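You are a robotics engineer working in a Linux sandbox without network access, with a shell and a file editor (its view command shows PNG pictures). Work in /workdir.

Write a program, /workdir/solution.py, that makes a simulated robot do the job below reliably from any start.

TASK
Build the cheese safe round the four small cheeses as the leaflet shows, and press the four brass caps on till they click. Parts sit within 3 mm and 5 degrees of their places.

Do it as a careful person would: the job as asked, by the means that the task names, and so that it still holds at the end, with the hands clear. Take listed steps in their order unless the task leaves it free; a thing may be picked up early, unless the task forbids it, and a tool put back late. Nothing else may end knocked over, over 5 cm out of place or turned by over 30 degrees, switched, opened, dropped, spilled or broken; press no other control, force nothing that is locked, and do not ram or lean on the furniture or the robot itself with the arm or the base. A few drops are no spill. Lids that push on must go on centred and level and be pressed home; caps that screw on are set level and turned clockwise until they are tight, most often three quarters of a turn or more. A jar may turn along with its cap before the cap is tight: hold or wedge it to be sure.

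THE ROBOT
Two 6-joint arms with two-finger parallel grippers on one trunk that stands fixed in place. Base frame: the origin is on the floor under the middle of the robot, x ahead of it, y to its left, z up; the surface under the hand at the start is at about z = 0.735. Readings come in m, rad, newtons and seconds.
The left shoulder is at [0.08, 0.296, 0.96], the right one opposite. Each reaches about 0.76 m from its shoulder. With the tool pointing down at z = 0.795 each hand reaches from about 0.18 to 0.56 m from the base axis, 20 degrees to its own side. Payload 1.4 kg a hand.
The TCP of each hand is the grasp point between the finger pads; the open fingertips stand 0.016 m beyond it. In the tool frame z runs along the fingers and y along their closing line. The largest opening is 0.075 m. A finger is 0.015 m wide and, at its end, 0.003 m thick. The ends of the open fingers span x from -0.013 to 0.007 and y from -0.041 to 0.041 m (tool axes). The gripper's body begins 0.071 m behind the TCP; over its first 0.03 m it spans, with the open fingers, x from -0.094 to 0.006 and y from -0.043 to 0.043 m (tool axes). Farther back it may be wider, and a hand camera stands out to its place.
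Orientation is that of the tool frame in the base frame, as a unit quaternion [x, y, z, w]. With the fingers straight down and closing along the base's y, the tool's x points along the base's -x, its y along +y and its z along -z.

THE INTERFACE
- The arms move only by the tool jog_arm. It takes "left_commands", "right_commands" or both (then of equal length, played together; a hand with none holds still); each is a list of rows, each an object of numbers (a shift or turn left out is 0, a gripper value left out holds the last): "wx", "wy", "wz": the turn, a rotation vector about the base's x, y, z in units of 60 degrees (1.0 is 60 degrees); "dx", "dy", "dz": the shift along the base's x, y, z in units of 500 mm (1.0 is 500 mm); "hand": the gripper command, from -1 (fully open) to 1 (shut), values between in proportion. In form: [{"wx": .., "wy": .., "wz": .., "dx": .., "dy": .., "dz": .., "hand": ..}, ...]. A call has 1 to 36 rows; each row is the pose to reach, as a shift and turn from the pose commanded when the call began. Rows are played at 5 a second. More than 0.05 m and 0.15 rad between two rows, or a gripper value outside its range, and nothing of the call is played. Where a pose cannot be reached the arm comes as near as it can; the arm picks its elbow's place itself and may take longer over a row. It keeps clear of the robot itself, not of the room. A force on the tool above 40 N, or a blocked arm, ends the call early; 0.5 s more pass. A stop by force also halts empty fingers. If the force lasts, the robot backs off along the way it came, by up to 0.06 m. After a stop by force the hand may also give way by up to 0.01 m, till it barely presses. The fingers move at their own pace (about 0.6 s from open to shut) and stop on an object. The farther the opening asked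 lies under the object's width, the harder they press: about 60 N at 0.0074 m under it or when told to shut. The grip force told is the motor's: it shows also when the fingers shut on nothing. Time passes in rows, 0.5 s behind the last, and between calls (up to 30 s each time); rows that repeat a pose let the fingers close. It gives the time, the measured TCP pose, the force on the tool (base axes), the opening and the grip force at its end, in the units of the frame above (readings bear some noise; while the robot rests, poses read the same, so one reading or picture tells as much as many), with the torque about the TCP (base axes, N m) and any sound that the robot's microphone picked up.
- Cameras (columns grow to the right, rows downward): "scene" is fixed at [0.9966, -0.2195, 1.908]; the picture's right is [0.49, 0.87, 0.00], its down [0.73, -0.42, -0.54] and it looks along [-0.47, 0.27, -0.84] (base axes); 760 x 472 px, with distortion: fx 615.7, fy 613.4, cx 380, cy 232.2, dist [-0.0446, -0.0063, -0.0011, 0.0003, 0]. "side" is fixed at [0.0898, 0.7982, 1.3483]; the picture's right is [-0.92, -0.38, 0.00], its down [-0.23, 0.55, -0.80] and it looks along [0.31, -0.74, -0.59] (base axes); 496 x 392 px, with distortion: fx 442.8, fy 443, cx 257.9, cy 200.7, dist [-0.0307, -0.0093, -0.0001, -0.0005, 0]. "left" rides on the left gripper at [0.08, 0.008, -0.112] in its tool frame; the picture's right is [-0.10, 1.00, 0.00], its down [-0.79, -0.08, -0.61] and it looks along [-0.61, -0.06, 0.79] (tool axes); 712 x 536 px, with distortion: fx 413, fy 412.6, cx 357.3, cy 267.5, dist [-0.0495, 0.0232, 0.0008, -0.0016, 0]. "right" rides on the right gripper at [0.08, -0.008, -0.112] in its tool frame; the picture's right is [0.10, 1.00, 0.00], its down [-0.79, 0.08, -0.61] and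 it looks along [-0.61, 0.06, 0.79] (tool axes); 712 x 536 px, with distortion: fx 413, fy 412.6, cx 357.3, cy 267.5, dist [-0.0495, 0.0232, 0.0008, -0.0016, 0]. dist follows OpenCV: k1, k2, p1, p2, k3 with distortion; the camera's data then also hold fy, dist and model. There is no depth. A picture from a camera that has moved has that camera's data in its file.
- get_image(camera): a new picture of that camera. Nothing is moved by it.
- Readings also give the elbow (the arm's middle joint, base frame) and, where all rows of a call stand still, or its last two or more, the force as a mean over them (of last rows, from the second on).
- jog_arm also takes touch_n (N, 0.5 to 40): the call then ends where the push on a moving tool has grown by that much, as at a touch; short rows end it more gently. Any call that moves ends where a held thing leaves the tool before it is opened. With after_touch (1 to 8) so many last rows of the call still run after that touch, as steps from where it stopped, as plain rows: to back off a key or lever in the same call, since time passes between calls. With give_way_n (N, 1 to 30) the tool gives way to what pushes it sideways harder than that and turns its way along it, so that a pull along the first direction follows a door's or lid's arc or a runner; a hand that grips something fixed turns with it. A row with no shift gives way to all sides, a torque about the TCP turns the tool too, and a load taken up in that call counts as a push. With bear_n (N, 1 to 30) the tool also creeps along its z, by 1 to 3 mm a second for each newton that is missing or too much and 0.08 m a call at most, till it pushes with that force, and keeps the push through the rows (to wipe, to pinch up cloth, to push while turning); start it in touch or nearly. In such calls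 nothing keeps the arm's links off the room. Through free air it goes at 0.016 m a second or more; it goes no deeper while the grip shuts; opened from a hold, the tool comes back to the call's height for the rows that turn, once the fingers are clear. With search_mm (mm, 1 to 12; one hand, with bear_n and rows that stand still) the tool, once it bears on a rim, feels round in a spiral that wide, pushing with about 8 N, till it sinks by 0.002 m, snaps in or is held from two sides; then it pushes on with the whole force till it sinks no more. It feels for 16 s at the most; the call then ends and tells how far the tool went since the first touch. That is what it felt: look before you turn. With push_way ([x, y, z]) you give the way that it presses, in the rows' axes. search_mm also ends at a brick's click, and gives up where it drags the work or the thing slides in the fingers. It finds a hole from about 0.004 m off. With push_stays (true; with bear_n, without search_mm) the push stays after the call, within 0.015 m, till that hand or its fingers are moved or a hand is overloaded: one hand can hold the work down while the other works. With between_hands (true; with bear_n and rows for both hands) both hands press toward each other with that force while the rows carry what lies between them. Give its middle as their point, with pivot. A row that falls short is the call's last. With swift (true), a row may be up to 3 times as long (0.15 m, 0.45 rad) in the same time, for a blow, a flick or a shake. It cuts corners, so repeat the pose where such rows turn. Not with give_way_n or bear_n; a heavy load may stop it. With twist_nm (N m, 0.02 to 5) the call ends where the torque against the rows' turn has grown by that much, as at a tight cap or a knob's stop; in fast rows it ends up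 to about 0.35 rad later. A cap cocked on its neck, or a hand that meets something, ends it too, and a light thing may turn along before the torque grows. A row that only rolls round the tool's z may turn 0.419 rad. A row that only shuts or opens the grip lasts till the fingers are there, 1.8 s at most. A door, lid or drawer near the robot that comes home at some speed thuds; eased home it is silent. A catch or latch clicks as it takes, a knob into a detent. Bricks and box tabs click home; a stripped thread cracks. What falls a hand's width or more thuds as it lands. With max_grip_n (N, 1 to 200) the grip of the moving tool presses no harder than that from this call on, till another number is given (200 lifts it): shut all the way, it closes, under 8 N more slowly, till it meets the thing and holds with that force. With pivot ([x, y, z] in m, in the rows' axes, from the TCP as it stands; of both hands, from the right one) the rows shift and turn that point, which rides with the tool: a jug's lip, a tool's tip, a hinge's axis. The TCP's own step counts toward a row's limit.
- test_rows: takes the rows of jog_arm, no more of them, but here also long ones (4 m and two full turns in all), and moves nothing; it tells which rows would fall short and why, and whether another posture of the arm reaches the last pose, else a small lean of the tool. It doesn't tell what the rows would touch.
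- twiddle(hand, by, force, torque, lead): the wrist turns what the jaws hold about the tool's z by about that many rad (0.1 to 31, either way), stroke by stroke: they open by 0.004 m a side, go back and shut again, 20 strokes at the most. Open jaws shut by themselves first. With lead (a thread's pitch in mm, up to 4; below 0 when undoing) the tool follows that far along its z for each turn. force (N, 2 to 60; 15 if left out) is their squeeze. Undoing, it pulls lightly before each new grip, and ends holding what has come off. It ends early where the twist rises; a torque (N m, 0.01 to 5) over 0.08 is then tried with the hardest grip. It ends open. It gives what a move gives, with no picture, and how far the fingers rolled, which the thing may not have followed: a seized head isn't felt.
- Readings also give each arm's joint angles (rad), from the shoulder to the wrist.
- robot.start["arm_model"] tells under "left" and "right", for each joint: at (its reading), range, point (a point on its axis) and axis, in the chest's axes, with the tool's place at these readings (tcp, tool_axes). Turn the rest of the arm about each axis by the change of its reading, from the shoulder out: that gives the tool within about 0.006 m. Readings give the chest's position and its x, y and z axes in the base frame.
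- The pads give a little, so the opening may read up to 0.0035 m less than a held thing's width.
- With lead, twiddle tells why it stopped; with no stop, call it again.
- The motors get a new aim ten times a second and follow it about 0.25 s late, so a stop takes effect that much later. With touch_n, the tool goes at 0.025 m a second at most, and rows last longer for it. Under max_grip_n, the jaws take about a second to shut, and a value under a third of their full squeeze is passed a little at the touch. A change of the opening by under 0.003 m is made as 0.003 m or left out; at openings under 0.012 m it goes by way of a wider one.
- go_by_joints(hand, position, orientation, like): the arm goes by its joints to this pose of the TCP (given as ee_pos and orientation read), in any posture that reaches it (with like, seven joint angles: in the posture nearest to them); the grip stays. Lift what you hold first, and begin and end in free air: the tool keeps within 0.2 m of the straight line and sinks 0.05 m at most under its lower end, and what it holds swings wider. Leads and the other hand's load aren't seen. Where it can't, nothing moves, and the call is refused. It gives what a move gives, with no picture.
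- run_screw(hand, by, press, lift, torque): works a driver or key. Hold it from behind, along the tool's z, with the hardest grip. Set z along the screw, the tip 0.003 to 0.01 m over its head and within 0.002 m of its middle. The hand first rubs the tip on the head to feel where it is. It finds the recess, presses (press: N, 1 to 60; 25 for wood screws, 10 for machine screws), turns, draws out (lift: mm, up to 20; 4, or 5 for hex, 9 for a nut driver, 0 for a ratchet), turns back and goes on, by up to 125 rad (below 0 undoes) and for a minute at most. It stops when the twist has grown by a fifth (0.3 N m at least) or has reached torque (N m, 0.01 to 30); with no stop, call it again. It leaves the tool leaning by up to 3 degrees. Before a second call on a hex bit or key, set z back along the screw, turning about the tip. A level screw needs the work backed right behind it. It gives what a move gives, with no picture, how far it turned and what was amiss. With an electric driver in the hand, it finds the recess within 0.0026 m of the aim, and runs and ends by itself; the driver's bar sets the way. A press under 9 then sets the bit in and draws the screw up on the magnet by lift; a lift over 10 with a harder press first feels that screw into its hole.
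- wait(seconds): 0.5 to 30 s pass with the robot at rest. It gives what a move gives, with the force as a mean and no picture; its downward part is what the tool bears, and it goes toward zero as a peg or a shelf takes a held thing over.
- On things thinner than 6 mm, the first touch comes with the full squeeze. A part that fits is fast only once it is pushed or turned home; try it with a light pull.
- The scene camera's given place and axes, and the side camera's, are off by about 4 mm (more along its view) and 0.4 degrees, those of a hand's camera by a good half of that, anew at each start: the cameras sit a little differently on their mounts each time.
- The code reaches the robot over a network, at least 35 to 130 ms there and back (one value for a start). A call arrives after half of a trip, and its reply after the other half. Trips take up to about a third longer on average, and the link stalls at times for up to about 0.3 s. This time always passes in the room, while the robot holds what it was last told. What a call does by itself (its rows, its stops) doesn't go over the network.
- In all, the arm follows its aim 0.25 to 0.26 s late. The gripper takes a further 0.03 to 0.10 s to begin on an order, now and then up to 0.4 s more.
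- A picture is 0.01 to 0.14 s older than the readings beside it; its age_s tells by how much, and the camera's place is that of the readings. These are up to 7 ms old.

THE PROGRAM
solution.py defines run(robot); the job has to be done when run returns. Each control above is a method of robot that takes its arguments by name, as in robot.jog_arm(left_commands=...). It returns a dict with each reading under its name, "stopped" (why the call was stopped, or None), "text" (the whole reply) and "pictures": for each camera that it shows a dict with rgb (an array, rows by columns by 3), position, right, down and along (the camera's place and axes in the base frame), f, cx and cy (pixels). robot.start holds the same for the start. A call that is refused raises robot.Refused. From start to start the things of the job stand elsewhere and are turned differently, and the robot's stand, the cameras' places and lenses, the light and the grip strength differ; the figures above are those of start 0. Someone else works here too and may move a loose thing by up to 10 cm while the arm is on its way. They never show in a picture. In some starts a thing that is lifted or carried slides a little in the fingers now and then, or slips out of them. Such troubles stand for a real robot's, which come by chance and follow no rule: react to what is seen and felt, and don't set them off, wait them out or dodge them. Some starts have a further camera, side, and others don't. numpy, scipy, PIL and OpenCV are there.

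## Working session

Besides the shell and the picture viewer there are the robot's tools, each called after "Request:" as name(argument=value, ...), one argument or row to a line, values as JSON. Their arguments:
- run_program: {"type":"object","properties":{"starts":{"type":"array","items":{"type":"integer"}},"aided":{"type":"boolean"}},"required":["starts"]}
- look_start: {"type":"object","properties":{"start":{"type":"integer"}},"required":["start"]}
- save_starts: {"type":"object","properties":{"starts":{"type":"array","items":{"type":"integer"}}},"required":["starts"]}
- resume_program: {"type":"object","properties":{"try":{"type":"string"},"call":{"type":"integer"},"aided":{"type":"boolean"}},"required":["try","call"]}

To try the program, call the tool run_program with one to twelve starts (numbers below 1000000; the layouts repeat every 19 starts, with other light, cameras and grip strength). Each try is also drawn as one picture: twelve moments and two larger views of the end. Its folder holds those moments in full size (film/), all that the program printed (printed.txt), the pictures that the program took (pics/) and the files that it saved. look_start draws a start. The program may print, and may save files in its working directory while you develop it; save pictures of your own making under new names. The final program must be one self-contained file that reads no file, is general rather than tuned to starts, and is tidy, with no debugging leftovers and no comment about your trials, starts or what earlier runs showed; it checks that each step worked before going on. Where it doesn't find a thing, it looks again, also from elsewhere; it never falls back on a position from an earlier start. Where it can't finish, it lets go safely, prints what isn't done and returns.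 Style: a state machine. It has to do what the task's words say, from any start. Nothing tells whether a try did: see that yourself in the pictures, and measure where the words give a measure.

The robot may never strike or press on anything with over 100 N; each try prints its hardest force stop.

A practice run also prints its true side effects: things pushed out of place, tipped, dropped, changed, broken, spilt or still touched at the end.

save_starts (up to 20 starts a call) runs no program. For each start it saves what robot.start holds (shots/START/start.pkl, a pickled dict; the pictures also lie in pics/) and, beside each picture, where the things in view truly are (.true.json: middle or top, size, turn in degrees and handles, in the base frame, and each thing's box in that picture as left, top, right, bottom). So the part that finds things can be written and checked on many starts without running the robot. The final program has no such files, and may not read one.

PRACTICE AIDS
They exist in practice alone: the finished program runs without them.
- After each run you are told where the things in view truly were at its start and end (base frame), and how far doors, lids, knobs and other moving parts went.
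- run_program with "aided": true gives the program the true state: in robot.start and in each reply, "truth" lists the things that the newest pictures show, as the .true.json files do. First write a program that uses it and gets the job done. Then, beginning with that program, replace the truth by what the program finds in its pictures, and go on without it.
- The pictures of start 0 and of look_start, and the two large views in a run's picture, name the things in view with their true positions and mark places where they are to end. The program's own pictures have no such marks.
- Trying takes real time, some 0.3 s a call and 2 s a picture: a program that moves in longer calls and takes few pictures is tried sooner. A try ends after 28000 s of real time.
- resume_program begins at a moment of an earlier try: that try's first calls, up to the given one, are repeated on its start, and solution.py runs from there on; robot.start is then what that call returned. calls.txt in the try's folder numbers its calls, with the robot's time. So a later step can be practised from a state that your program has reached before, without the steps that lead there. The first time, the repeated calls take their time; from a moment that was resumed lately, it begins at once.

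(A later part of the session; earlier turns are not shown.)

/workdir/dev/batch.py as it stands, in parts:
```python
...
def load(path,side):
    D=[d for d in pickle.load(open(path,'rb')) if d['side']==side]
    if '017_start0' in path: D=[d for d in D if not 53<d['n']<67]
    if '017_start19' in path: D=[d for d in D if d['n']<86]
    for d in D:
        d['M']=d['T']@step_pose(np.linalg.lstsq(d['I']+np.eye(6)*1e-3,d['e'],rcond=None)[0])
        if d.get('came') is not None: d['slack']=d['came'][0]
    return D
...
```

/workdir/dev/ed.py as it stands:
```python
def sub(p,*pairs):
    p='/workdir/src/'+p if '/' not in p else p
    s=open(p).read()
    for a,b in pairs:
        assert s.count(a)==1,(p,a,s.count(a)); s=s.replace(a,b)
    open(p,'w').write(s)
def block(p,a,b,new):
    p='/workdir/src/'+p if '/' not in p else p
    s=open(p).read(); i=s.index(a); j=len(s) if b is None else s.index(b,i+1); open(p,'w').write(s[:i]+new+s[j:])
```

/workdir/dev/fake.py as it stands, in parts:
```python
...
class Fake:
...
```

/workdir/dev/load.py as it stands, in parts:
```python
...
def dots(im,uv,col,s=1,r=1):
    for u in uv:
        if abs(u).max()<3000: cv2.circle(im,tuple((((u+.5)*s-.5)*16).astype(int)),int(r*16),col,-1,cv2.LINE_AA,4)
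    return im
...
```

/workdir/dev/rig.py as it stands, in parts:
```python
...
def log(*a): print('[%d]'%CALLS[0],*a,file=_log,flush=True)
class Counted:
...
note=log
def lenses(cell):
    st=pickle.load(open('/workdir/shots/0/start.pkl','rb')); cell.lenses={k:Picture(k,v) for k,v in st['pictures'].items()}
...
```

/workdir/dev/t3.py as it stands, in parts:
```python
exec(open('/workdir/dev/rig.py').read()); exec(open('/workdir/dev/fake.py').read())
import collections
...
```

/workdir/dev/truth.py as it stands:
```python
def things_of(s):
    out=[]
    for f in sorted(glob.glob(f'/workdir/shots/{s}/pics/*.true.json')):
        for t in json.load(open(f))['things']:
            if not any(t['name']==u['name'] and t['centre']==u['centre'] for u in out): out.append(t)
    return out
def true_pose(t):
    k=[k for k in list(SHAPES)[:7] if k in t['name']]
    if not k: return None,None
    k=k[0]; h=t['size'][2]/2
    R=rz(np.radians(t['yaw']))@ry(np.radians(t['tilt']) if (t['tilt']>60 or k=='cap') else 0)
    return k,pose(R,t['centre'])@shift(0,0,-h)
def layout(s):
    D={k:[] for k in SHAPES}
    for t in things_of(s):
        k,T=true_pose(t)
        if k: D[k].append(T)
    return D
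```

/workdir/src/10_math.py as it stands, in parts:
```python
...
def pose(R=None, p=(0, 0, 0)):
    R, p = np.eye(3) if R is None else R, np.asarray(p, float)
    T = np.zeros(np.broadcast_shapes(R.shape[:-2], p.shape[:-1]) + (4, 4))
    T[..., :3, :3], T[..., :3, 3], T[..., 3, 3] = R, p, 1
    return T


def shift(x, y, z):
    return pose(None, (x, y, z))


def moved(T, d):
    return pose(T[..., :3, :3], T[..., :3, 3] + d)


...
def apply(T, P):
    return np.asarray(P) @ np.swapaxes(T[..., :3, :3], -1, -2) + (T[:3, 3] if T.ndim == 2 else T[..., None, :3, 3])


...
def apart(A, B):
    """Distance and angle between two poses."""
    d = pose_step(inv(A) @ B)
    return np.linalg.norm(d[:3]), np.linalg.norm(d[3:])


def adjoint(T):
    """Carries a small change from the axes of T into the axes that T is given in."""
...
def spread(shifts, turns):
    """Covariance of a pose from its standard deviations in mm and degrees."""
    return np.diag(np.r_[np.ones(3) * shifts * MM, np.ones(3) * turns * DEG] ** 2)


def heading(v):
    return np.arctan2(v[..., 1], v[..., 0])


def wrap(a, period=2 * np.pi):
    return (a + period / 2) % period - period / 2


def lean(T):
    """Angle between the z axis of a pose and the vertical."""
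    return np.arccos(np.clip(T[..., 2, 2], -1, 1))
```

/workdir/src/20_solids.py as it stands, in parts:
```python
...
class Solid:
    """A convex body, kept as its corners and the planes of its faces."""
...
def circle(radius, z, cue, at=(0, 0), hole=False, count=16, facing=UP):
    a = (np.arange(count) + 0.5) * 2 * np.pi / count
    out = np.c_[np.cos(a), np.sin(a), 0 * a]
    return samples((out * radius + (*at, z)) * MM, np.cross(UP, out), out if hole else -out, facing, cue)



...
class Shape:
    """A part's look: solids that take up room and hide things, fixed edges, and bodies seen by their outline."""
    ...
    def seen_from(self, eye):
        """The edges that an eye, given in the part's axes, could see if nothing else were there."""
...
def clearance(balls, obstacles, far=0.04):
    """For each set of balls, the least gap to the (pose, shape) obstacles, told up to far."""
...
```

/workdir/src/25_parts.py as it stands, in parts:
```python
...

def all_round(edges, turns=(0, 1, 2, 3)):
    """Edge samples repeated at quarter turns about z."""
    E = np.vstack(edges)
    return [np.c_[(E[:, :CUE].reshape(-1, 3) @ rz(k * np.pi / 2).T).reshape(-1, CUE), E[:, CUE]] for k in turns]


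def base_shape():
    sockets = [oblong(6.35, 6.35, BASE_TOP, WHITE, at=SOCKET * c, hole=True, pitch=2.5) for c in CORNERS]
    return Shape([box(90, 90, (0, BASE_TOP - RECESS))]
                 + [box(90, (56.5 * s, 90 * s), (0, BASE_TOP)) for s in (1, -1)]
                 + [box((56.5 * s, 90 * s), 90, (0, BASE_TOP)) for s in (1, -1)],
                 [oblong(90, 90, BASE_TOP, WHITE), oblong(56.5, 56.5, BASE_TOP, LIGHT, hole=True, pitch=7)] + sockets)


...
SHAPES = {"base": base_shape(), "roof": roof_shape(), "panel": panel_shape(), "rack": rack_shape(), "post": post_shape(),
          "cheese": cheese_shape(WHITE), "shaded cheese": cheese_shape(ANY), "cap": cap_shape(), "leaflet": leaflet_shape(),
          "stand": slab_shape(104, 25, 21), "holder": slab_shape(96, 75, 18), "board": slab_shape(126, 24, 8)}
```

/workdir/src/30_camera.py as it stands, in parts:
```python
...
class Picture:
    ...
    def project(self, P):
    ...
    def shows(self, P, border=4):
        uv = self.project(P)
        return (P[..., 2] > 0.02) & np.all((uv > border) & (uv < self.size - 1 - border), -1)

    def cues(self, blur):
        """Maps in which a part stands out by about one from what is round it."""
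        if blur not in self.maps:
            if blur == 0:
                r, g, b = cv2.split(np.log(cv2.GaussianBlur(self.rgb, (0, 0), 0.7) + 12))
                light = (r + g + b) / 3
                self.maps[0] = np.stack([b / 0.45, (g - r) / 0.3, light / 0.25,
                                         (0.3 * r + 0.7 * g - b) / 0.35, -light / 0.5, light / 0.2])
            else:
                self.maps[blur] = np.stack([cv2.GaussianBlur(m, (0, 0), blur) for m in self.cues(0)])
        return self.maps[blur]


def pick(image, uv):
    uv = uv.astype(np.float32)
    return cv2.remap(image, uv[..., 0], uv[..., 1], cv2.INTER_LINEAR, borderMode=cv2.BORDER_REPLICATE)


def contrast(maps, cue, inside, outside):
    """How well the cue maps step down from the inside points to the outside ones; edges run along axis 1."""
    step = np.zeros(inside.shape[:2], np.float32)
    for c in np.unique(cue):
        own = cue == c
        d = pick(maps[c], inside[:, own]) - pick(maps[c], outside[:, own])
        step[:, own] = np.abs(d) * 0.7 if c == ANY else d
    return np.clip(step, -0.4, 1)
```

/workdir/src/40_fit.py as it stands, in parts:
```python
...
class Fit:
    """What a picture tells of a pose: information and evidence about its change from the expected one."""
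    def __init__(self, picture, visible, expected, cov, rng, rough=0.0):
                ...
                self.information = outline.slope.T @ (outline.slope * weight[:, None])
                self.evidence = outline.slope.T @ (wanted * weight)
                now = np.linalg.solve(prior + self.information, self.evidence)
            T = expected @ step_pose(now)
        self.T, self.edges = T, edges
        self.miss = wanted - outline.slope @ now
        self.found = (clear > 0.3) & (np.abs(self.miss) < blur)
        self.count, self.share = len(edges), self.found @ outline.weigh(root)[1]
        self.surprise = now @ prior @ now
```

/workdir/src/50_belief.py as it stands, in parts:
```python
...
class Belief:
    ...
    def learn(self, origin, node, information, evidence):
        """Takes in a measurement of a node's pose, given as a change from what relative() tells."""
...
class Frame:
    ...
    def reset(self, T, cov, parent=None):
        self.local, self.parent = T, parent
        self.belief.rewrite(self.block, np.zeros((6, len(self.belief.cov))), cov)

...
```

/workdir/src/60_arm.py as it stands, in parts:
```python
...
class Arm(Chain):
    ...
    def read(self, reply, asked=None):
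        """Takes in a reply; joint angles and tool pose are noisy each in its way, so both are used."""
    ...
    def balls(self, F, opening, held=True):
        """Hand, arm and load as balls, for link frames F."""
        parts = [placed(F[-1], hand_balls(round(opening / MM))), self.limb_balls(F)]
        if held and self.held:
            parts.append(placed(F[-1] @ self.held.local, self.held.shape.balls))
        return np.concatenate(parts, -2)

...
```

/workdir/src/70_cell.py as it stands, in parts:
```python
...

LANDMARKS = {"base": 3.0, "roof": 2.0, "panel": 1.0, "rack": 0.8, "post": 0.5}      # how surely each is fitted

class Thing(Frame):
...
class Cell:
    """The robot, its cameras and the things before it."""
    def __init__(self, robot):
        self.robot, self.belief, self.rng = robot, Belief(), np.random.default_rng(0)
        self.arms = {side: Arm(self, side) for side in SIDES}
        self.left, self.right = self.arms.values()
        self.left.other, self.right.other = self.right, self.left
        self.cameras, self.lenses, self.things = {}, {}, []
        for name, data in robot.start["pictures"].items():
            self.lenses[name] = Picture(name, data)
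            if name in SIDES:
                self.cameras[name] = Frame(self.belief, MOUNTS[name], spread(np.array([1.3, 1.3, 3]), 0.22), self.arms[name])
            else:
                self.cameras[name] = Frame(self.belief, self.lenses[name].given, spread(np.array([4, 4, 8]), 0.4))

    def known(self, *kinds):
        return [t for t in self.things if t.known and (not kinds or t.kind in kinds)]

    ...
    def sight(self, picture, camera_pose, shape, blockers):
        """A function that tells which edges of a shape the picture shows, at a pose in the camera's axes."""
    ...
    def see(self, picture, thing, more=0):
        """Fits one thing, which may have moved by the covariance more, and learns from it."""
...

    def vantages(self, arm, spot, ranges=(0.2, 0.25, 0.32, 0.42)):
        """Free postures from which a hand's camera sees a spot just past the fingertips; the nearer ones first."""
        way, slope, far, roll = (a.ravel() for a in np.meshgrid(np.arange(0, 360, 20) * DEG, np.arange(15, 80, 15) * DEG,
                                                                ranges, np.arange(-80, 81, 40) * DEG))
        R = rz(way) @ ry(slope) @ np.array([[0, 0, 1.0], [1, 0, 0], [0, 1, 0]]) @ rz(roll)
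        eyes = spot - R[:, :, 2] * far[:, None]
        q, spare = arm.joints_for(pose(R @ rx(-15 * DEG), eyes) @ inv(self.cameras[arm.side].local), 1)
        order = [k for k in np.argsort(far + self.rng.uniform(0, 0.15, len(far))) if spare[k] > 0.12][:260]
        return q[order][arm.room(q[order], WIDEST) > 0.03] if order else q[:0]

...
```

```bash
cd /workdir; sed -i "s/k=\[k for k in list(SHAPES)\[:7\] if k in t\['name'\]\]/k=[k for k in ('base','roof','panel','rack','post','cheese','cap') if k in t['name']]/" dev/truth.py; python3 dev/t3.py | grep "^cap"; cat > dev/t4.py <<'EOF'
import cv2,numpy as np,sys,pickle
def soft(x,w): return np.clip(.5+x/w,0,1)
def tints(rgb):
    r,g,b=cv2.split(np.log(cv2.GaussianBlur(rgb.astype('f4'),(0,0),.7)+12)); u,v,L=g-r,b-g,(r+g+b)/3
    pale=soft(u+.17,.1)*soft(.1-u,.08)*soft(v+.33,.14)*soft(L-4.8,.4)
    mint=soft(u-.1,.1)*soft(.1-v,.1)
    gold=soft(-v-.8,.3)*soft(u+.55,.2)
    walnut=soft(4.3-L,.4)*soft(-u-.2,.2)
    st=cv2.GaussianBlur(np.abs(L-cv2.GaussianBlur(L,(0,0),2)),(0,0),2.5)
    striped=soft(st-.07,.08)*cv2.GaussianBlur(soft(-v-.25,.2)*soft(u+.33,.1),(0,0),2)
    return pale,mint,gold,walnut,striped
ims=[]
for a in sys.argv[1:]:
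    n,c=a.split(':'); im=pickle.load(open(f'shots/{n}/start.pkl','rb'))['pictures'][c]['rgb']
    T=tints(im); out=sum(t[...,None]*np.array(k) for t,k in zip(T,[(255,255,255),(0,255,0),(255,0,0),(0,0,200),(150,150,0)]))
    ims.append(np.hstack([cv2.resize(im,(750,480)),cv2.resize(np.clip(out,0,255).astype('u1'),(750,480))]))
cv2.imwrite('v/a.png',np.vstack(ims)[:,:,::-1])
EOF
python3 dev/t4.py 13:scene 16:scene 3:right
```

```text
cap 64 [-0.46 -1.43  4.04] [-0.29 -1.05  4.62] [-0.17 -0.7   4.94] rel [-0.26 -1.05 -0.65] [-0.06 -0.67 -0.18] [ 0.07 -0.41  0.16]
```

View /workdir/v/a.png

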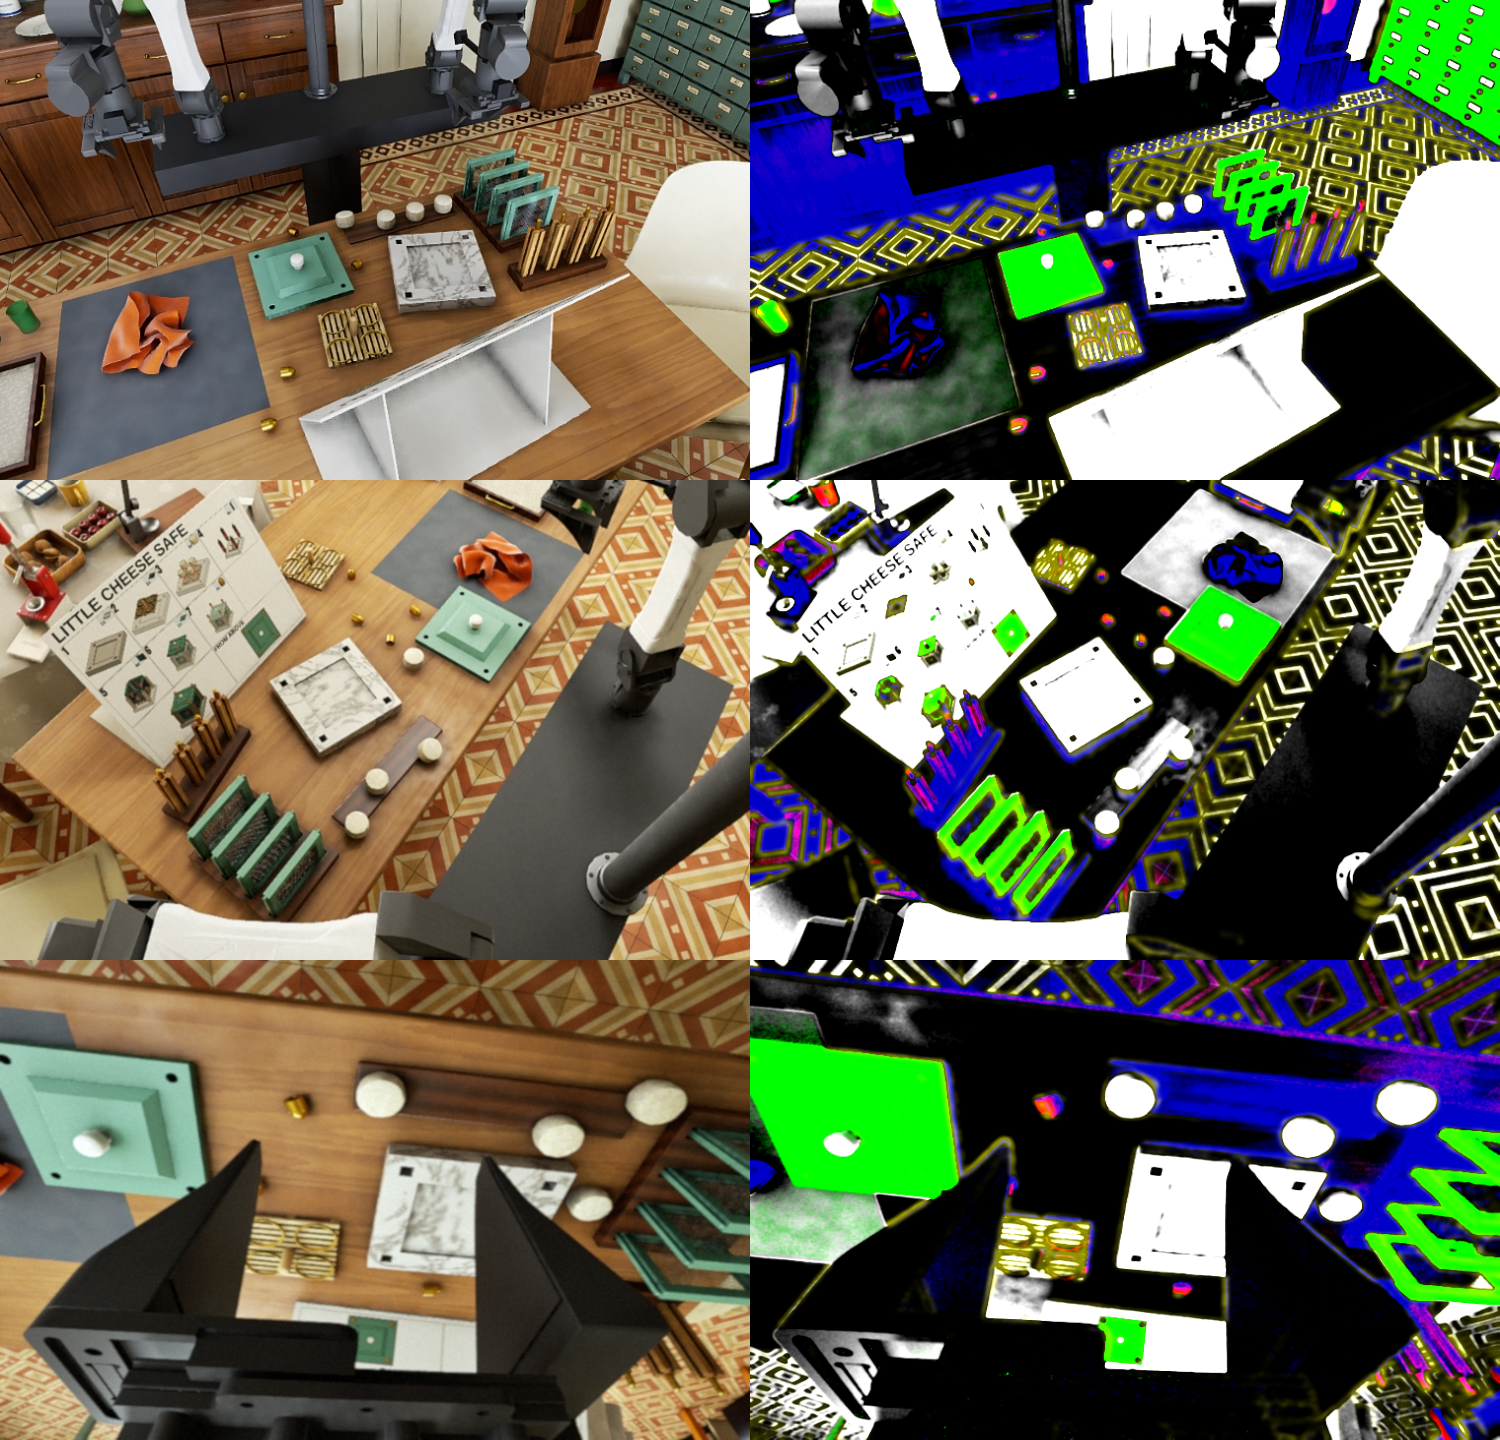

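```bash
cd /workdir; python3 - <<'EOF'
exec(open('dev/ed.py').read())
block('25_parts.py','def all_round','def base_shape','''def carried(E, T):
    """Edge samples moved by a pose."""
    return np.c_[apply(T, E[:, AT]), (E[:, 3:CUE].reshape(-1, 3) @ T[:3, :3].T).reshape(len(E), -1), E[:, CUE]]


def all_round(edges, turns=(0, 1, 2, 3)):
    """Edge samples repeated at quarter turns about z."""
    return [carried(np.vstack(edges), pose(rz(k * np.pi / 2))) for k in turns]


''')
s=open('src/25_parts.py').read()
s=s.rstrip('\n')+'''
ROWS = {"stand": ("post", [shift(k * 0.052, 0, 0.006) for k in (-1.5, -0.5, 0.5, 1.5)]),
        "holder": ("panel", [pose(rz(np.pi / 2), (k * 0.05, 0, 0.0045)) for k in (-1.5, -0.5, 0.5, 1.5)])}


def row_shape(kind):
    """A stand or holder with its four parts in it."""
    part, slab, poses = SHAPES[ROWS[kind][0]], SHAPES[kind], ROWS[kind][1]
    return Shape(slab.solids + [Solid(apply(T, s.corners)) for T in poses for s in part.solids],
                 [carried(part.edges, T) for T in poses],
                 slab.rims + [(Solid(apply(T, s.corners)), cue) for T in poses for s, cue in part.rims])
'''
open('src/25_parts.py','w').write(s)
sub('30_camera.py',('''        return self.maps[blur]

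''','''        return self.maps[blur]

    @functools.cached_property
    def tints(self):
        """Maps, from 0 to 1, of how well each pixel has the kit's colours."""
        def above(x, width):
            return np.clip(0.5 + x / width, 0, 1)

        def blurred(image, width):
            return cv2.GaussianBlur(image, (0, 0), width)

        r, g, b = cv2.split(np.log(blurred(self.rgb, 0.7) + 12))
        red, yellow, light = r - g, g - b, (r + g + b) / 3
        grain = blurred(np.abs(light - blurred(light, 2)), 2.5)
        return np.stack([above(0.17 - red, 0.1) * above(red + 0.1, 0.08) * above(0.33 - yellow, 0.14) * above(light - 4.85, 0.5),
                         above(-0.1 - red, 0.1) * above(yellow + 0.03, 0.1),
                         above(yellow - 0.72, 0.3) * above(0.58 - red, 0.2),
                         above(4.4 - light, 0.5) * above(red - 0.15, 0.2),
                         above(grain - 0.06, 0.08) * blurred(above(yellow - 0.25, 0.2) * above(0.35 - red, 0.1), 2)])

'''))
open('src/45_seek.py','w').write('''

# ---------------------------------------------------------------- seeking a thing anywhere on the table

PALE, MINT, GOLD, WALNUT, STRIPED = range(5)
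TABLE_TOP = np.array([(0.18, -0.56), (0.92, 0.6)])


def spots(xs, ys, zs):
    return np.array(list(itertools.product(*map(np.atleast_1d, (xs, ys, zs)))), float)


def fence(half_x, half_y, z):
    """Spots round a rectangle."""
    share = np.array([-0.7, 0, 0.7])
    return np.vstack([spots((-half_x, half_x), share * half_y, z), spots(share * half_x, (-half_y, half_y), z)])


def hoop(radius, z):
    return circle(radius, z, ANY, count=8)[:, AT] / MM


class Clue:
    """One way for a thing to lie on the table, and the colours that it shows then.
    Marks are (spots in mm, tint, weight): with a negative weight the tint should end before those spots."""

    def __init__(self, shape, step, yaws, marks, rest=np.eye(4), loose=(0.7, 0.2), least=0.3):
        self.shape, self.step, self.rest, self.least, self.loose = shape, step * MM, rest, least, loose
        self.yaws = np.array(yaws) * DEG
        self.marks = [(P * MM, tint, weight) for P, tint, weight in marks]

    def doubt(self, T, sideways, yaw):
        """The covariance of a pose that lies this way, give or take mm and degrees on the table."""
        A = adjoint(inv(T) @ pose(None, apply(T, self.shape.middle)))
        return A @ spread(np.array([sideways, sideways, self.loose[0]]), np.array([self.loose[1], self.loose[1], yaw])) @ A.T

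    def seeds(self, picture, eye, unexplained, area):
        """The likeliest poses, each with its score."""
        xs, ys = (np.arange(a, b, self.step) for a, b in area.T)
        grid = spots(xs, ys, TABLE)
        seen = apply(inv(eye), grid).astype(np.float32)
        shown = picture.shows(seen, -30)
        if not shown.any():
            return []
        grid, seen = grid[shown], seen[shown]
        scores = np.zeros((len(self.yaws), len(grid)))
        for P, tint, weight in self.marks:
            image = np.where(unexplained, picture.tints[tint], np.float32(0.3))
            image[[0, -1]] = image[:, [0, -1]] = 0.3
            for score, yaw in zip(scores, self.yaws):
                uv = picture.project((P @ rz(yaw).T @ eye[:3, :3]).astype(np.float32)[:, None] + seen)
                score += weight * np.hstack([pick(image, part) for part in np.array_split(uv, 1 + len(grid) // 30000, 1)]).mean(0)
        best, found = scores.max(0), []
        while len(found) < 8 and best.max() > self.least:
            k = best.argmax()
            found.append((best[k], pose(rz(self.yaws[scores[:, k].argmax()]), grid[k]) @ self.rest))
            best[np.linalg.norm(grid - grid[k], axis=1) < 3.5 * self.step] = 0
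        return found


def all_clues():
    card = np.vstack([spots(149 * t, (-180, -60, 60, 180), 5 + 257 * t) for t in (0.1, 0.5, 0.9)])
    beside_card = np.vstack([spots(149 * t, (-240, 240), 5 + 257 * t) for t in (0.1, 0.5, 0.9)])
    pins, rails, square = (-78, -26, 26, 78), (-75, -25, 25, 75), range(0, 90, 10)
    return {
        "leaflet": [Clue(SHAPES["leaflet"], 14, range(-36, 37, 6), [
            (card, PALE, 0.6), (spots((15, 170), (-190, 0, 190), 3), PALE, 0.4), (beside_card, PALE, -0.3),
            (fence(118, 235, 0) + (95, 0, 0), PALE, -0.5)], least=0.25)],
        "base": [Clue(SHAPES["base"], 9, square, [(fence(76, 76, 28), PALE, 0.6), (spots((-40, 0, 40), (-40, 0, 40), 21), PALE, 0.4),
                                                  (fence(112, 112, 14), PALE, -0.8)])],
        "roof": [Clue(SHAPES["roof"], 9, square, [(fence(74, 74, 10), MINT, 0.6), (fence(38, 38, 21), MINT, 0.4),
                                                  (fence(102, 102, 5), MINT, -0.8)])],
        "holder": [Clue(row_shape("holder"), 6, range(-30, 31, 6), [
            (spots(rails, (-52, -20, 20, 52), 109), MINT, 0.6), (spots(rails, (-53, 53), (50, 85)), MINT, 0.4),
            (spots(rails, (-75, 75), 112), MINT, -0.35), (spots((-97, 97), (-40, 0, 40), 112), MINT, -0.35)], least=0.2)],
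        "stand": [Clue(row_shape("stand"), 6, range(48, 133, 7), [
            (spots(pins, 0, (136, 142, 148)), GOLD, 0.5), (spots(pins, 0, (50, 80, 110)), GOLD, 0.2), (fence(99, 21, 14), WALNUT, 0.5),
            (spots((-104, -52, 0, 52, 104), 0, 146), GOLD, -0.3), (fence(122, 44, 4), WALNUT, -0.4)], least=0.15)],
        "rack": [Clue(SHAPES["rack"], 7, square, [(spots((-42, -20, 20, 42), (-42, -20, 20, 42), 9), STRIPED, 1),
                                                  (fence(72, 72, 5), STRIPED, -1)], least=0.2)],
        "cheese": [Clue(SHAPES["cheese"], 5, [0], [(hoop(11, 24), PALE, 1), (hoop(36, 17), PALE, -0.8)], shift(0, 0, 0.005), (4, 10))],
        "cap": [Clue(SHAPES["cap"], 3, [0], [(hoop(5.5, 9), GOLD, 1), (hoop(22, 9), GOLD, -1)], rest, (1, 2), least=0.25)
                for rest in (pose(ry(np.pi / 2), (-0.011, 0, 0.009)), np.eye(4))],
        "board": [Clue(SHAPES["board"], 8, range(60, 121, 6), [(fence(115, 15, 8), WALNUT, 1), (fence(142, 40, 2), WALNUT, -0.8)])]}


CLUES = all_clues()
''')
sub('70_cell.py',('''    def vantages(self''','''    def unexplained(self, picture):
        """The pixels that no known thing accounts for."""
        back, mask = inv(self.cameras[picture.camera].T), np.zeros(picture.rgb.shape[:2], np.uint8)
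        for T, shape in self.blockers():
            for solid in shape.solids if shape is not SHAPES["board"] else ():
                P = apply(back @ T, solid.corners)
                if P[:, 2].min() > 0.02 and np.abs(picture.project(P)).max() < 1e4:
                    cv2.fillConvexPoly(mask, cv2.convexHull(picture.project(P).astype(np.int32)), 1)
        return cv2.dilate(mask, np.ones((3, 3))) == 0

    def best_pose(self, picture, clue, seed, blockers, sideways=None):
        """Fits a shape near a seed, in all the turns that colours don't tell apart. Gives the fit and its merit."""
        eye, shape = self.cameras[picture.camera].T, clue.shape
        turns, yaw = TURNS.get(shape, ((0,), 5))
        visible, middle, best = self.sight(picture, eye, shape, blockers), apply(seed, shape.middle), (0.0, None)
        for turn in turns if shape is not SHAPES["cap"] or lean(seed) > 1 else (0,):
            T = pose(rz(turn * DEG), middle) @ moved(seed, -middle)
            fit = Fit(picture, visible, inv(eye) @ T, clue.doubt(T, sideways or 0.8 * clue.step / MM, yaw), self.rng, shape.rough)
            if fit.count > 0.4 * len(shape.seen_from(inv(fit.T)[:3, 3])):
                best = max(best, (fit.share - 0.1 * fit.misfit, eye @ fit.T), key=lambda pair: pair[0])
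        return best

    def seek(self, picture, kind, area=TABLE_TOP):
        """Looks all over a picture for the missing things of a kind, and takes in those that it finds."""
        missing = [t for t in self.things if t.kind == kind and not t.known]
        if not missing or kind not in CLUES:
            return
        eye, unexplained, blockers, found = self.cameras[picture.camera].T, self.unexplained(picture), self.blockers(), []
        for clue in CLUES[kind]:
            for score, seed in clue.seeds(picture, eye, unexplained, area)[:len(missing) + 3]:
                merit, T = self.best_pose(picture, clue, seed, blockers)
                note("  seed", kind, seed[:2, 3], round(score, 2), round(merit, 2), None if T is None else T[:3, 3])
                if merit > 0.55:
                    found.append((merit + 0.5 * score, T, clue))
        for _, T, clue in sorted(found, key=lambda entry: -entry[0]):
            core = apply(T, clue.shape.middle + 0.7 * (clue.shape.balls[:, :3] - clue.shape.middle))
            others = [(t.T, t.shape) for t in self.known() if "board" not in (kind, t.kind) and not isinstance(t.parent, Arm)]
            if missing and clearance(np.c_[core, 0 * core[:, 0]][None], others)[0] > 0:
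                self.take_in(picture, missing.pop(0), clue, T)

    def take_in(self, picture, thing, clue, T):
        """Enters a thing that has been found, with the parts that stand in it."""
        eye = self.cameras[picture.camera]
        thing.reset(T, clue.doubt(T, 15, 12))
        thing.shape, thing.clue, thing.sure = clue.shape, clue, False
        fit = Fit(picture, self.sight(picture, eye.T, clue.shape, self.blockers()), inv(eye.T) @ T, clue.doubt(T, 2, 2), self.rng,
                  clue.shape.rough)
        if fit.count:
            self.belief.learn(eye, thing, fit.information, fit.evidence)
        thing.shape, thing.known = SHAPES[thing.kind], True
        kind, poses = ROWS.get(thing.kind, (None, ()))
        for part, local in zip((t for t in self.things if t.kind == kind), poses):
            part.reset(local, spread(np.array([0.7, 0.7, 0.4]), 0.6), thing)
            part.known = True

    def vantages(self'''),
("""        self.cameras, self.lenses, self.things = {}, {}, []
""","""        self.cameras, self.lenses = {}, {}
        self.things = [Thing(self.belief, kind) for kind, count in KIT.items() for _ in range(count)]
"""),
("""LANDMARKS = {""","""KIT = {"leaflet": 1, "base": 1, "roof": 1, "holder": 1, "panel": 4, "stand": 1, "post": 4, "rack": 1, "cheese": 4, "board": 1, "cap": 4}
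TURNS = {SHAPES["rack"]: (range(0, 180, 30), 8), SHAPES["cap"]: (range(0, 360, 45), 16), SHAPES["cheese"]: ((0,), 0.1)}
LANDMARKS = {"""))
sub('40_fit.py',("        self.surprise = now @ prior @ now\n","        self.surprise, self.misfit = now @ prior @ now, np.where(self.found, np.abs(self.miss) / blur, 1).mean()\n"))
EOF
cat > dev/det.py <<'EOF'
exec(open('/workdir/dev/rig.py').read()); exec(open('/workdir/dev/fake.py').read())
verbose='v' in sys.argv; note=log if verbose else lambda *a:0
cams=[a for a in sys.argv if a in('scene','side','left','right')] or ['scene']
def outline(pic,cell,s=1):
    im=cv2.resize(pic.rgb.astype(np.uint8),None,fx=s,fy=s); eye=cell.cameras[pic.camera].T
    for t in cell.known():
        T=inv(eye)@t.T; E=cell.sight(pic,eye,t.shape,cell.blockers(t))(T); dots(im,pic.project(apply(T,E[:,AT])),(255,0,255) if t.kind!='cap' else (0,0,255),s,.8)
    return im
ims=[]
for n in [int(a) for a in sys.argv[1:] if a.isdigit()] or range(38):
    cell=Cell(Counted(Fake(n))); t0=time.time(); D=layout(n)
    for cam in cams:
        pic=cell.lenses[cam]
        for t in cell.known('base','roof'): cell.see(pic,t)
        for k in KIT: cell.seek(pic,k)
    out=[]
    for k,c in KIT.items():
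        K=cell.known(k)
        if len(K)<c: out.append('MISS %s x%d'%(k,c-len(K)))
        for T in D.get(k,[]):
            if not K: continue
            m=SHAPES[k].middle; t=min(K,key=lambda t:np.linalg.norm(apply(t.T,m)-apply(T,m))); e=np.linalg.norm(apply(t.T,m)-apply(T,m))*1000
            a=np.degrees(np.arccos(np.clip(t.T[:3,2]@T[:3,2],-1,1))) if k=='cap' else 0 if k=='cheese' else abs(wrap(heading(t.T[:3,0])-heading(T[:3,0]),np.pi if k in('rack','panel') else np.pi/2))/DEG
            if e>18 or a>(25 if k=='cap' else 3): out.append('%s e%.0f a%.0f'%(k,e,a))
    print(n,'%.0fs'%(time.time()-t0),[(t.T[:2,3].round(2).tolist(),round(heading(t.T[:3,0])/DEG)) for t in cell.known('leaflet')],out,flush=True)
    im=outline(pic,cell); cv2.putText(im,str(n),(5,20),0,.7,(255,255,0),2); ims.append(cv2.resize(im,(760,472)))
ims=ims[:6]
if len(ims)%2: ims.append(ims[0]*0)
cv2.imwrite('v/a.png',np.vstack([np.hstack(ims[i:i+2]) for i in range(0,len(ims),2)])[:,:,::-1])
EOF
python3 dev/det.py 0 v | cut -c1-150
```

```text
[0]   seed leaflet [0.64 0.2 ] 0.78 0.71 [0.63 0.21 0.74]
[0]   seed leaflet [0.64 0.1 ] 0.59 0.34 [0.64 0.11 0.73]
[0]   seed leaflet [0.54 0.59] 0.53 0.21 [0.53 0.59 0.73]
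[0]   seed leaflet [0.73 0.59] 0.52 0.19 [0.72 0.62 0.74]
[0]   seed base [0.44 0.12] 1.0 0.93 [0.44 0.13 0.74]
[0]   seed base [0.47 0.15] 0.75 0.04 [0.46 0.15 0.74]
[0]   seed base [0.46 0.1 ] 0.73 0.13 [0.45 0.1  0.74]
[0]   seed base [0.41 0.11] 0.73 0.09 [0.39 0.12 0.74]
[0]   seed roof [ 0.34 -0.12] 1.0 0.98 [ 0.34 -0.12  0.73]
[0]   seed roof [ 0.32 -0.09] 0.71 0.12 [ 0.32 -0.08  0.74]
[0]   seed roof [ 0.37 -0.15] 0.7 0.02 [ 0.38 -0.13  0.73]
[0]   seed roof [ 0.32 -0.14] 0.7 0.09 [ 0.32 -0.13  0.73]
[0]   seed holder [0.36 0.39] 0.77 0.9 [0.36 0.39 0.73]
[0]   seed holder [0.41 0.39] 0.68 0.63 [0.41 0.39 0.73]
[0]   seed holder [0.37 0.37] 0.68 0.9 [0.36 0.39 0.74]
[0]   seed holder [0.4  0.35] 0.62 0.31 [0.41 0.35 0.73]
[0]   seed stand [0.54 0.36] 0.83 0.65 [0.54 0.36 0.73]
[0]   seed stand [0.55 0.35] 0.59 0.65 [0.54 0.36 0.74]
[0]   seed stand [0.53 0.41] 0.57 0.5 [0.53 0.41 0.73]
[0]   seed stand [0.57 0.32] 0.52 0.33 [0.57 0.32 0.73]
[0]   seed rack [ 0.52 -0.05] 0.84 0.68 [ 0.52 -0.05  0.73]
[0]   seed rack [ 0.54 -0.03] 0.56 0.49 [ 0.53 -0.04  0.73]
[0]   seed rack [0.18 0.56] 0.54 0.22 [0.19 0.57 0.74]
[0]   seed rack [ 0.55 -0.05] 0.51 0.52 [ 0.53 -0.05  0.74]
[0]   seed cheese [0.28 0.02] 1.0 0.92 [0.28 0.02 0.74]
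[0]   seed cheese [0.29 0.1 ] 1.0 0.7 [0.29 0.1  0.74]
[0]   seed cheese [0.25 0.25] 0.99 0.87 [0.25 0.25 0.74]
[0]   seed cheese [0.25 0.17] 0.98 0.84 [0.25 0.17 0.74]
[0]   seed cheese [0.3  0.01] 0.82 0.92 [0.29 0.02 0.75]
[0]   seed cheese [0.31 0.1 ] 0.75 0.83 [0.3  0.1  0.75]
[0]   seed cheese [0.29 0.03] 0.72 0.91 [0.28 0.02 0.74]
[0]   seed board [0.27 0.14] 0.64 0.22 [0.27 0.14 0.73]
[0]   seed board [0.91 0.3 ] 0.64 0.46 [0.91 0.29 0.73]
[0]   seed board [0.91 0.22] 0.64 0.57 [0.91 0.2  0.73]
[0]   seed board [0.31 0.14] 0.63 0.82 [0.29 0.14 0.74]
[0]   seed cap [0.57 0.18] 1.0 0.92 [0.57 0.17 0.74]
[0]   seed cap [ 0.52 -0.16] 0.99 0.88 [ 0.53 -0.16  0.74]
[0]   seed cap [ 0.48 -0.27] 0.96 0.84 [ 0.49 -0.26  0.74]
[0]   seed cap [ 0.64 -0.06] 0.96 0.85 [ 0.64 -0.06  0.74]
[0]   seed cap [ 0.53 -0.16] 0.75 0.87 [ 0.53 -0.17  0.74]
[0]   seed cap [0.57 0.17] 0.63 0.79 [0.58 0.19 0.74]
[0]   seed cap [ 0.63 -0.07] 0.62 0.73 [ 0.65 -0.07  0.74]
[0]   seed cap [0.58 0.18] 1.0 0.66 [0.58 0.18 0.73]
[0]   seed cap [ 0.53 -0.16] 0.99 0.73 [ 0.53 -0.16  0.73]
[0]   seed cap [ 0.5  -0.27] 0.96 0.74 [ 0.49 -0.27  0.74]
[0]   seed cap [ 0.65 -0.06] 0.96 0.61 [ 0.65 -0.07  0.74]
[0]   seed cap [ 0.54 -0.16] 0.75 0.44 [ 0.54 -0.16  0.74]
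[0]   seed cap [0.58 0.17] 0.63 0.24 [0.58 0.18 0.74]
[0]   seed cap [ 0.64 -0.07] 0.62 0.56 [ 0.64 -0.06  0.73]
0 6s [([0.63, 0.21], 3)] ['cap e10 a128']
```

```bash
cd /workdir; export OMP_NUM_THREADS=1; (python3 dev/det.py $(seq 0 18) > /tmp/a.txt 2>&1 & python3 dev/det.py $(seq 19 37) > /tmp/b.txt 2>&1; wait); cat /tmp/a.txt /tmp/b.txt | cut -c1-170
```

```text
0 5s [([0.63, 0.21], 3)] ['cap e10 a128']
1 4s [] ['MISS leaflet x1']
2 5s [([0.69, 0.14], -5)] ['MISS rack x1', 'MISS cheese x1', 'cheese e328 a0', 'MISS board x1', 'MISS cap x1']
3 4s [([0.71, 0.09], -4)] []
4 4s [([0.64, 0.13], 5)] []
5 4s [([0.68, 0.09], -4)] []
6 4s [([0.7, 0.03], 4)] []
7 4s [([0.7, 0.07], 2)] ['MISS cheese x1', 'cheese e127 a0', 'MISS board x1', 'cap e1 a179']
8 4s [([0.7, 0.07], 0)] []
9 4s [([0.68, 0.13], 0)] ['MISS cap x1']
10 4s [([0.67, 0.06], 0)] ['MISS cheese x1', 'cheese e109 a0', 'MISS board x1', 'cap e21 a171']
11 4s [([0.7, 0.0], 1)] ['cap e3 a154']
12 4s [([0.63, 0.13], 0)] ['MISS roof x1', 'MISS rack x1', 'cheese e73 a0', 'MISS cap x1']
13 4s [([0.72, -0.07], 5)] []
14 4s [] ['MISS leaflet x1', 'MISS rack x1', 'MISS cheese x1', 'cheese e119 a0', 'MISS board x1', 'cap e300 a11']
15 4s [([0.75, -0.07], -1)] ['cap e11 a90']
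16 4s [] ['MISS leaflet x1', 'MISS cap x1']
17 4s [([0.66, 0.04], 1)] []
18 4s [([0.68, 0.04], -1)] ['MISS stand x1', 'MISS post x4', 'MISS board x1', 'cap e13 a178']
19 4s [([0.63, 0.21], 3)] ['MISS roof x1', 'MISS board x1', 'MISS cap x1', 'cap e142 a37']
20 4s [] ['MISS leaflet x1', 'MISS board x1']
21 5s [([0.68, 0.14], -5)] ['MISS roof x1', 'MISS stand x1', 'MISS post x4', 'MISS rack x1', 'MISS cheese x1', 'cheese e335 a0', 'cheese e147 a0', 'MISS board x1', 'MISS 
22 4s [([0.7, 0.08], -4)] []
23 4s [([0.65, 0.13], 5)] []
24 4s [([0.68, 0.09], -3)] []
25 4s [] ['MISS leaflet x1']
26 4s [([0.69, 0.08], 2)] ['MISS roof x1', 'cap e9 a177']
27 4s [([0.7, 0.07], 0)] []
28 4s [([0.67, 0.13], 0)] ['MISS holder x1', 'MISS panel x4', 'MISS cap x2', 'cap e6 a37']
29 4s [([0.66, 0.05], 0)] ['cap e7 a176']
30 4s [] ['MISS leaflet x1', 'MISS roof x1', 'MISS cheese x2', 'cheese e75 a0', 'cheese e142 a0', 'MISS board x1', 'MISS cap x1', 'cap e75 a73']
31 4s [([0.63, 0.13], -1)] []
32 4s [([0.72, -0.07], 5)] ['MISS cap x1', 'cap e3 a167']
33 4s [([0.65, 0.15], 0)] ['MISS rack x1', 'MISS board x1']
34 3s [([0.75, -0.07], -1)] ['cap e9 a89']
35 4s [([0.69, 0.01], 1)] ['MISS stand x1', 'MISS post x4', 'cheese e21 a0', 'cheese e21 a0']
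36 4s [([0.65, 0.04], 1)] ['cap e2 a160']
37 4s [([0.69, 0.05], -1)] ['MISS roof x1', 'MISS cheese x1', 'cheese e75 a0', 'MISS board x1']
```

```bash
cd /workdir; python3 dev/det.py 1 14 16 21 28 30 v | grep -E "^[0-9]|leaflet|roof|stand|holder" | awk '/^[0-9]/{print;delete c;next}{c[$3]++; if(c[$3]<3)print}' | cut -c1-110
```

```text
[0]   seed leaflet [0.67 0.08] 0.54 0.05 [0.67 0.06 0.73]
[0]   seed leaflet [0.73 0.06] 0.53 0.02 [0.73 0.03 0.73]
[0]   seed roof [ 0.32 -0.21] 0.99 0.81 [ 0.32 -0.2   0.74]
[0]   seed roof [ 0.31 -0.18] 0.73 0.11 [ 0.32 -0.19  0.73]
[0]   seed holder [0.38 0.27] 0.97 0.85 [0.38 0.28 0.74]
[0]   seed holder [0.34 0.27] 0.75 0.67 [0.33 0.28 0.74]
[0]   seed stand [0.52 0.27] 0.59 0.76 [0.53 0.27 0.73]
[0]   seed stand [0.53 0.25] 0.5 0.71 [0.53 0.26 0.74]
1 4s [] ['MISS leaflet x1']
[0]   seed leaflet [0.63 0.17] 0.67 0.45 [0.64 0.14 0.74]
[0]   seed leaflet [0.68 0.17] 0.57 0.45 [0.64 0.14 0.74]
[0]   seed roof [ 0.32 -0.19] 0.77 0.57 [ 0.32 -0.19  0.74]
[0]   seed roof [0.36 0.34] 0.64 0.34 [0.36 0.36 0.73]
[0]   seed holder [0.35 0.4 ] 0.86 0.78 [0.35 0.38 0.74]
[0]   seed holder [0.36 0.38] 0.63 0.75 [0.35 0.38 0.73]
[0]   seed stand [0.55 0.38] 0.56 0.7 [0.54 0.37 0.74]
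[0]   seed stand [0.5  0.47] 0.54 0.2 [0.5  0.47 0.74]
14 4s [] ['MISS leaflet x1', 'MISS rack x1', 'MISS cheese x1', 'cheese e119 a0', 'MISS board x1', 'cap e300 a1
[0]   seed leaflet [0.7  0.01] 0.69 0.43 [0.69 0.02 0.74]
[0]   seed leaflet [0.75 0.03] 0.6 0.1 [0.73 0.02 0.73]
[0]   seed roof [ 0.38 -0.35] 1.0 0.76 [ 0.38 -0.35  0.74]
[0]   seed roof [ 0.41 -0.37] 0.72 0.11 [ 0.39 -0.36  0.73]
[0]   seed holder [0.43 0.24] 0.89 0.79 [0.43 0.24 0.74]
[0]   seed holder [0.48 0.24] 0.72 0.54 [0.48 0.24 0.73]
[0]   seed stand [0.61 0.18] 0.83 0.73 [0.61 0.18 0.73]
[0]   seed stand [0.58 0.2 ] 0.69 0.38 [0.59 0.19 0.74]
16 4s [] ['MISS leaflet x1', 'MISS cap x1']
[0]   seed leaflet [0.7  0.14] 0.64 0.6 [0.68 0.14 0.74]
[0]   seed leaflet [0.88 0.03] 0.63 0.14 [0.91 0.05 0.73]
[0]   seed roof [0.49 0.3 ] 0.69 0.19 [0.5  0.29 0.74]
[0]   seed roof [0.44 0.29] 0.67 0.27 [0.45 0.28 0.74]
[0]   seed holder [0.41 0.35] 0.88 0.88 [0.42 0.34 0.74]
[0]   seed holder [0.43 0.33] 0.74 0.87 [0.42 0.34 0.73]
[0]   seed stand [0.52 0.38] 0.46 0.36 [0.52 0.38 0.73]
[0]   seed stand [0.61 0.38] 0.45 0.26 [0.6  0.37 0.74]
21 4s [([0.68, 0.14], -5)] ['MISS roof x1', 'MISS stand x1', 'MISS post x4', 'MISS rack x1', 'MISS cheese x1',
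[0]   seed leaflet [0.67 0.13] 0.8 0.62 [0.67 0.13 0.74]
[0]   seed leaflet [0.63 0.07] 0.55 0.13 [0.64 0.1  0.74]
[0]   seed roof [ 0.4  -0.15] 0.7 0.71 [ 0.4  -0.17  0.74]
[0]   seed roof [0.45 0.3 ] 0.62 0.19 [0.45 0.3  0.73]
[0]   seed holder [0.42 0.33] 0.68 0.49 [0.42 0.33 0.73]
[0]   seed holder [0.41 0.39] 0.59 0.22 [0.41 0.39 0.74]
[0]   seed stand [0.57 0.33] 0.73 0.79 [0.57 0.34 0.73]
[0]   seed stand [0.57 0.38] 0.56 0.28 [0.57 0.38 0.73]
28 4s [([0.67, 0.13], 0)] ['MISS holder x1', 'MISS panel x4', 'MISS cap x2', 'cap e6 a37']
[0]   seed leaflet [ 0.74 -0.03] 0.56 0.36 [ 0.72 -0.02  0.73]
[0]   seed leaflet [0.85 0.14] 0.51 0.0 None
[0]   seed roof [0.45 0.28] 0.69 0.21 [0.45 0.28 0.74]
[0]   seed roof [0.43 0.32] 0.65 0.18 [0.43 0.31 0.74]
[0]   seed holder [0.41 0.33] 0.96 0.75 [0.41 0.33 0.74]
[0]   seed holder [0.35 0.33] 0.73 0.61 [0.36 0.33 0.74]
[0]   seed stand [0.62 0.3 ] 0.72 0.81 [0.62 0.3  0.73]
[0]   seed stand [0.59 0.32] 0.49 0.6 [0.6  0.31 0.74]
30 4s [] ['MISS leaflet x1', 'MISS roof x1', 'MISS cheese x2', 'cheese e75 a0', 'cheese e142 a0', 'MISS board 
```

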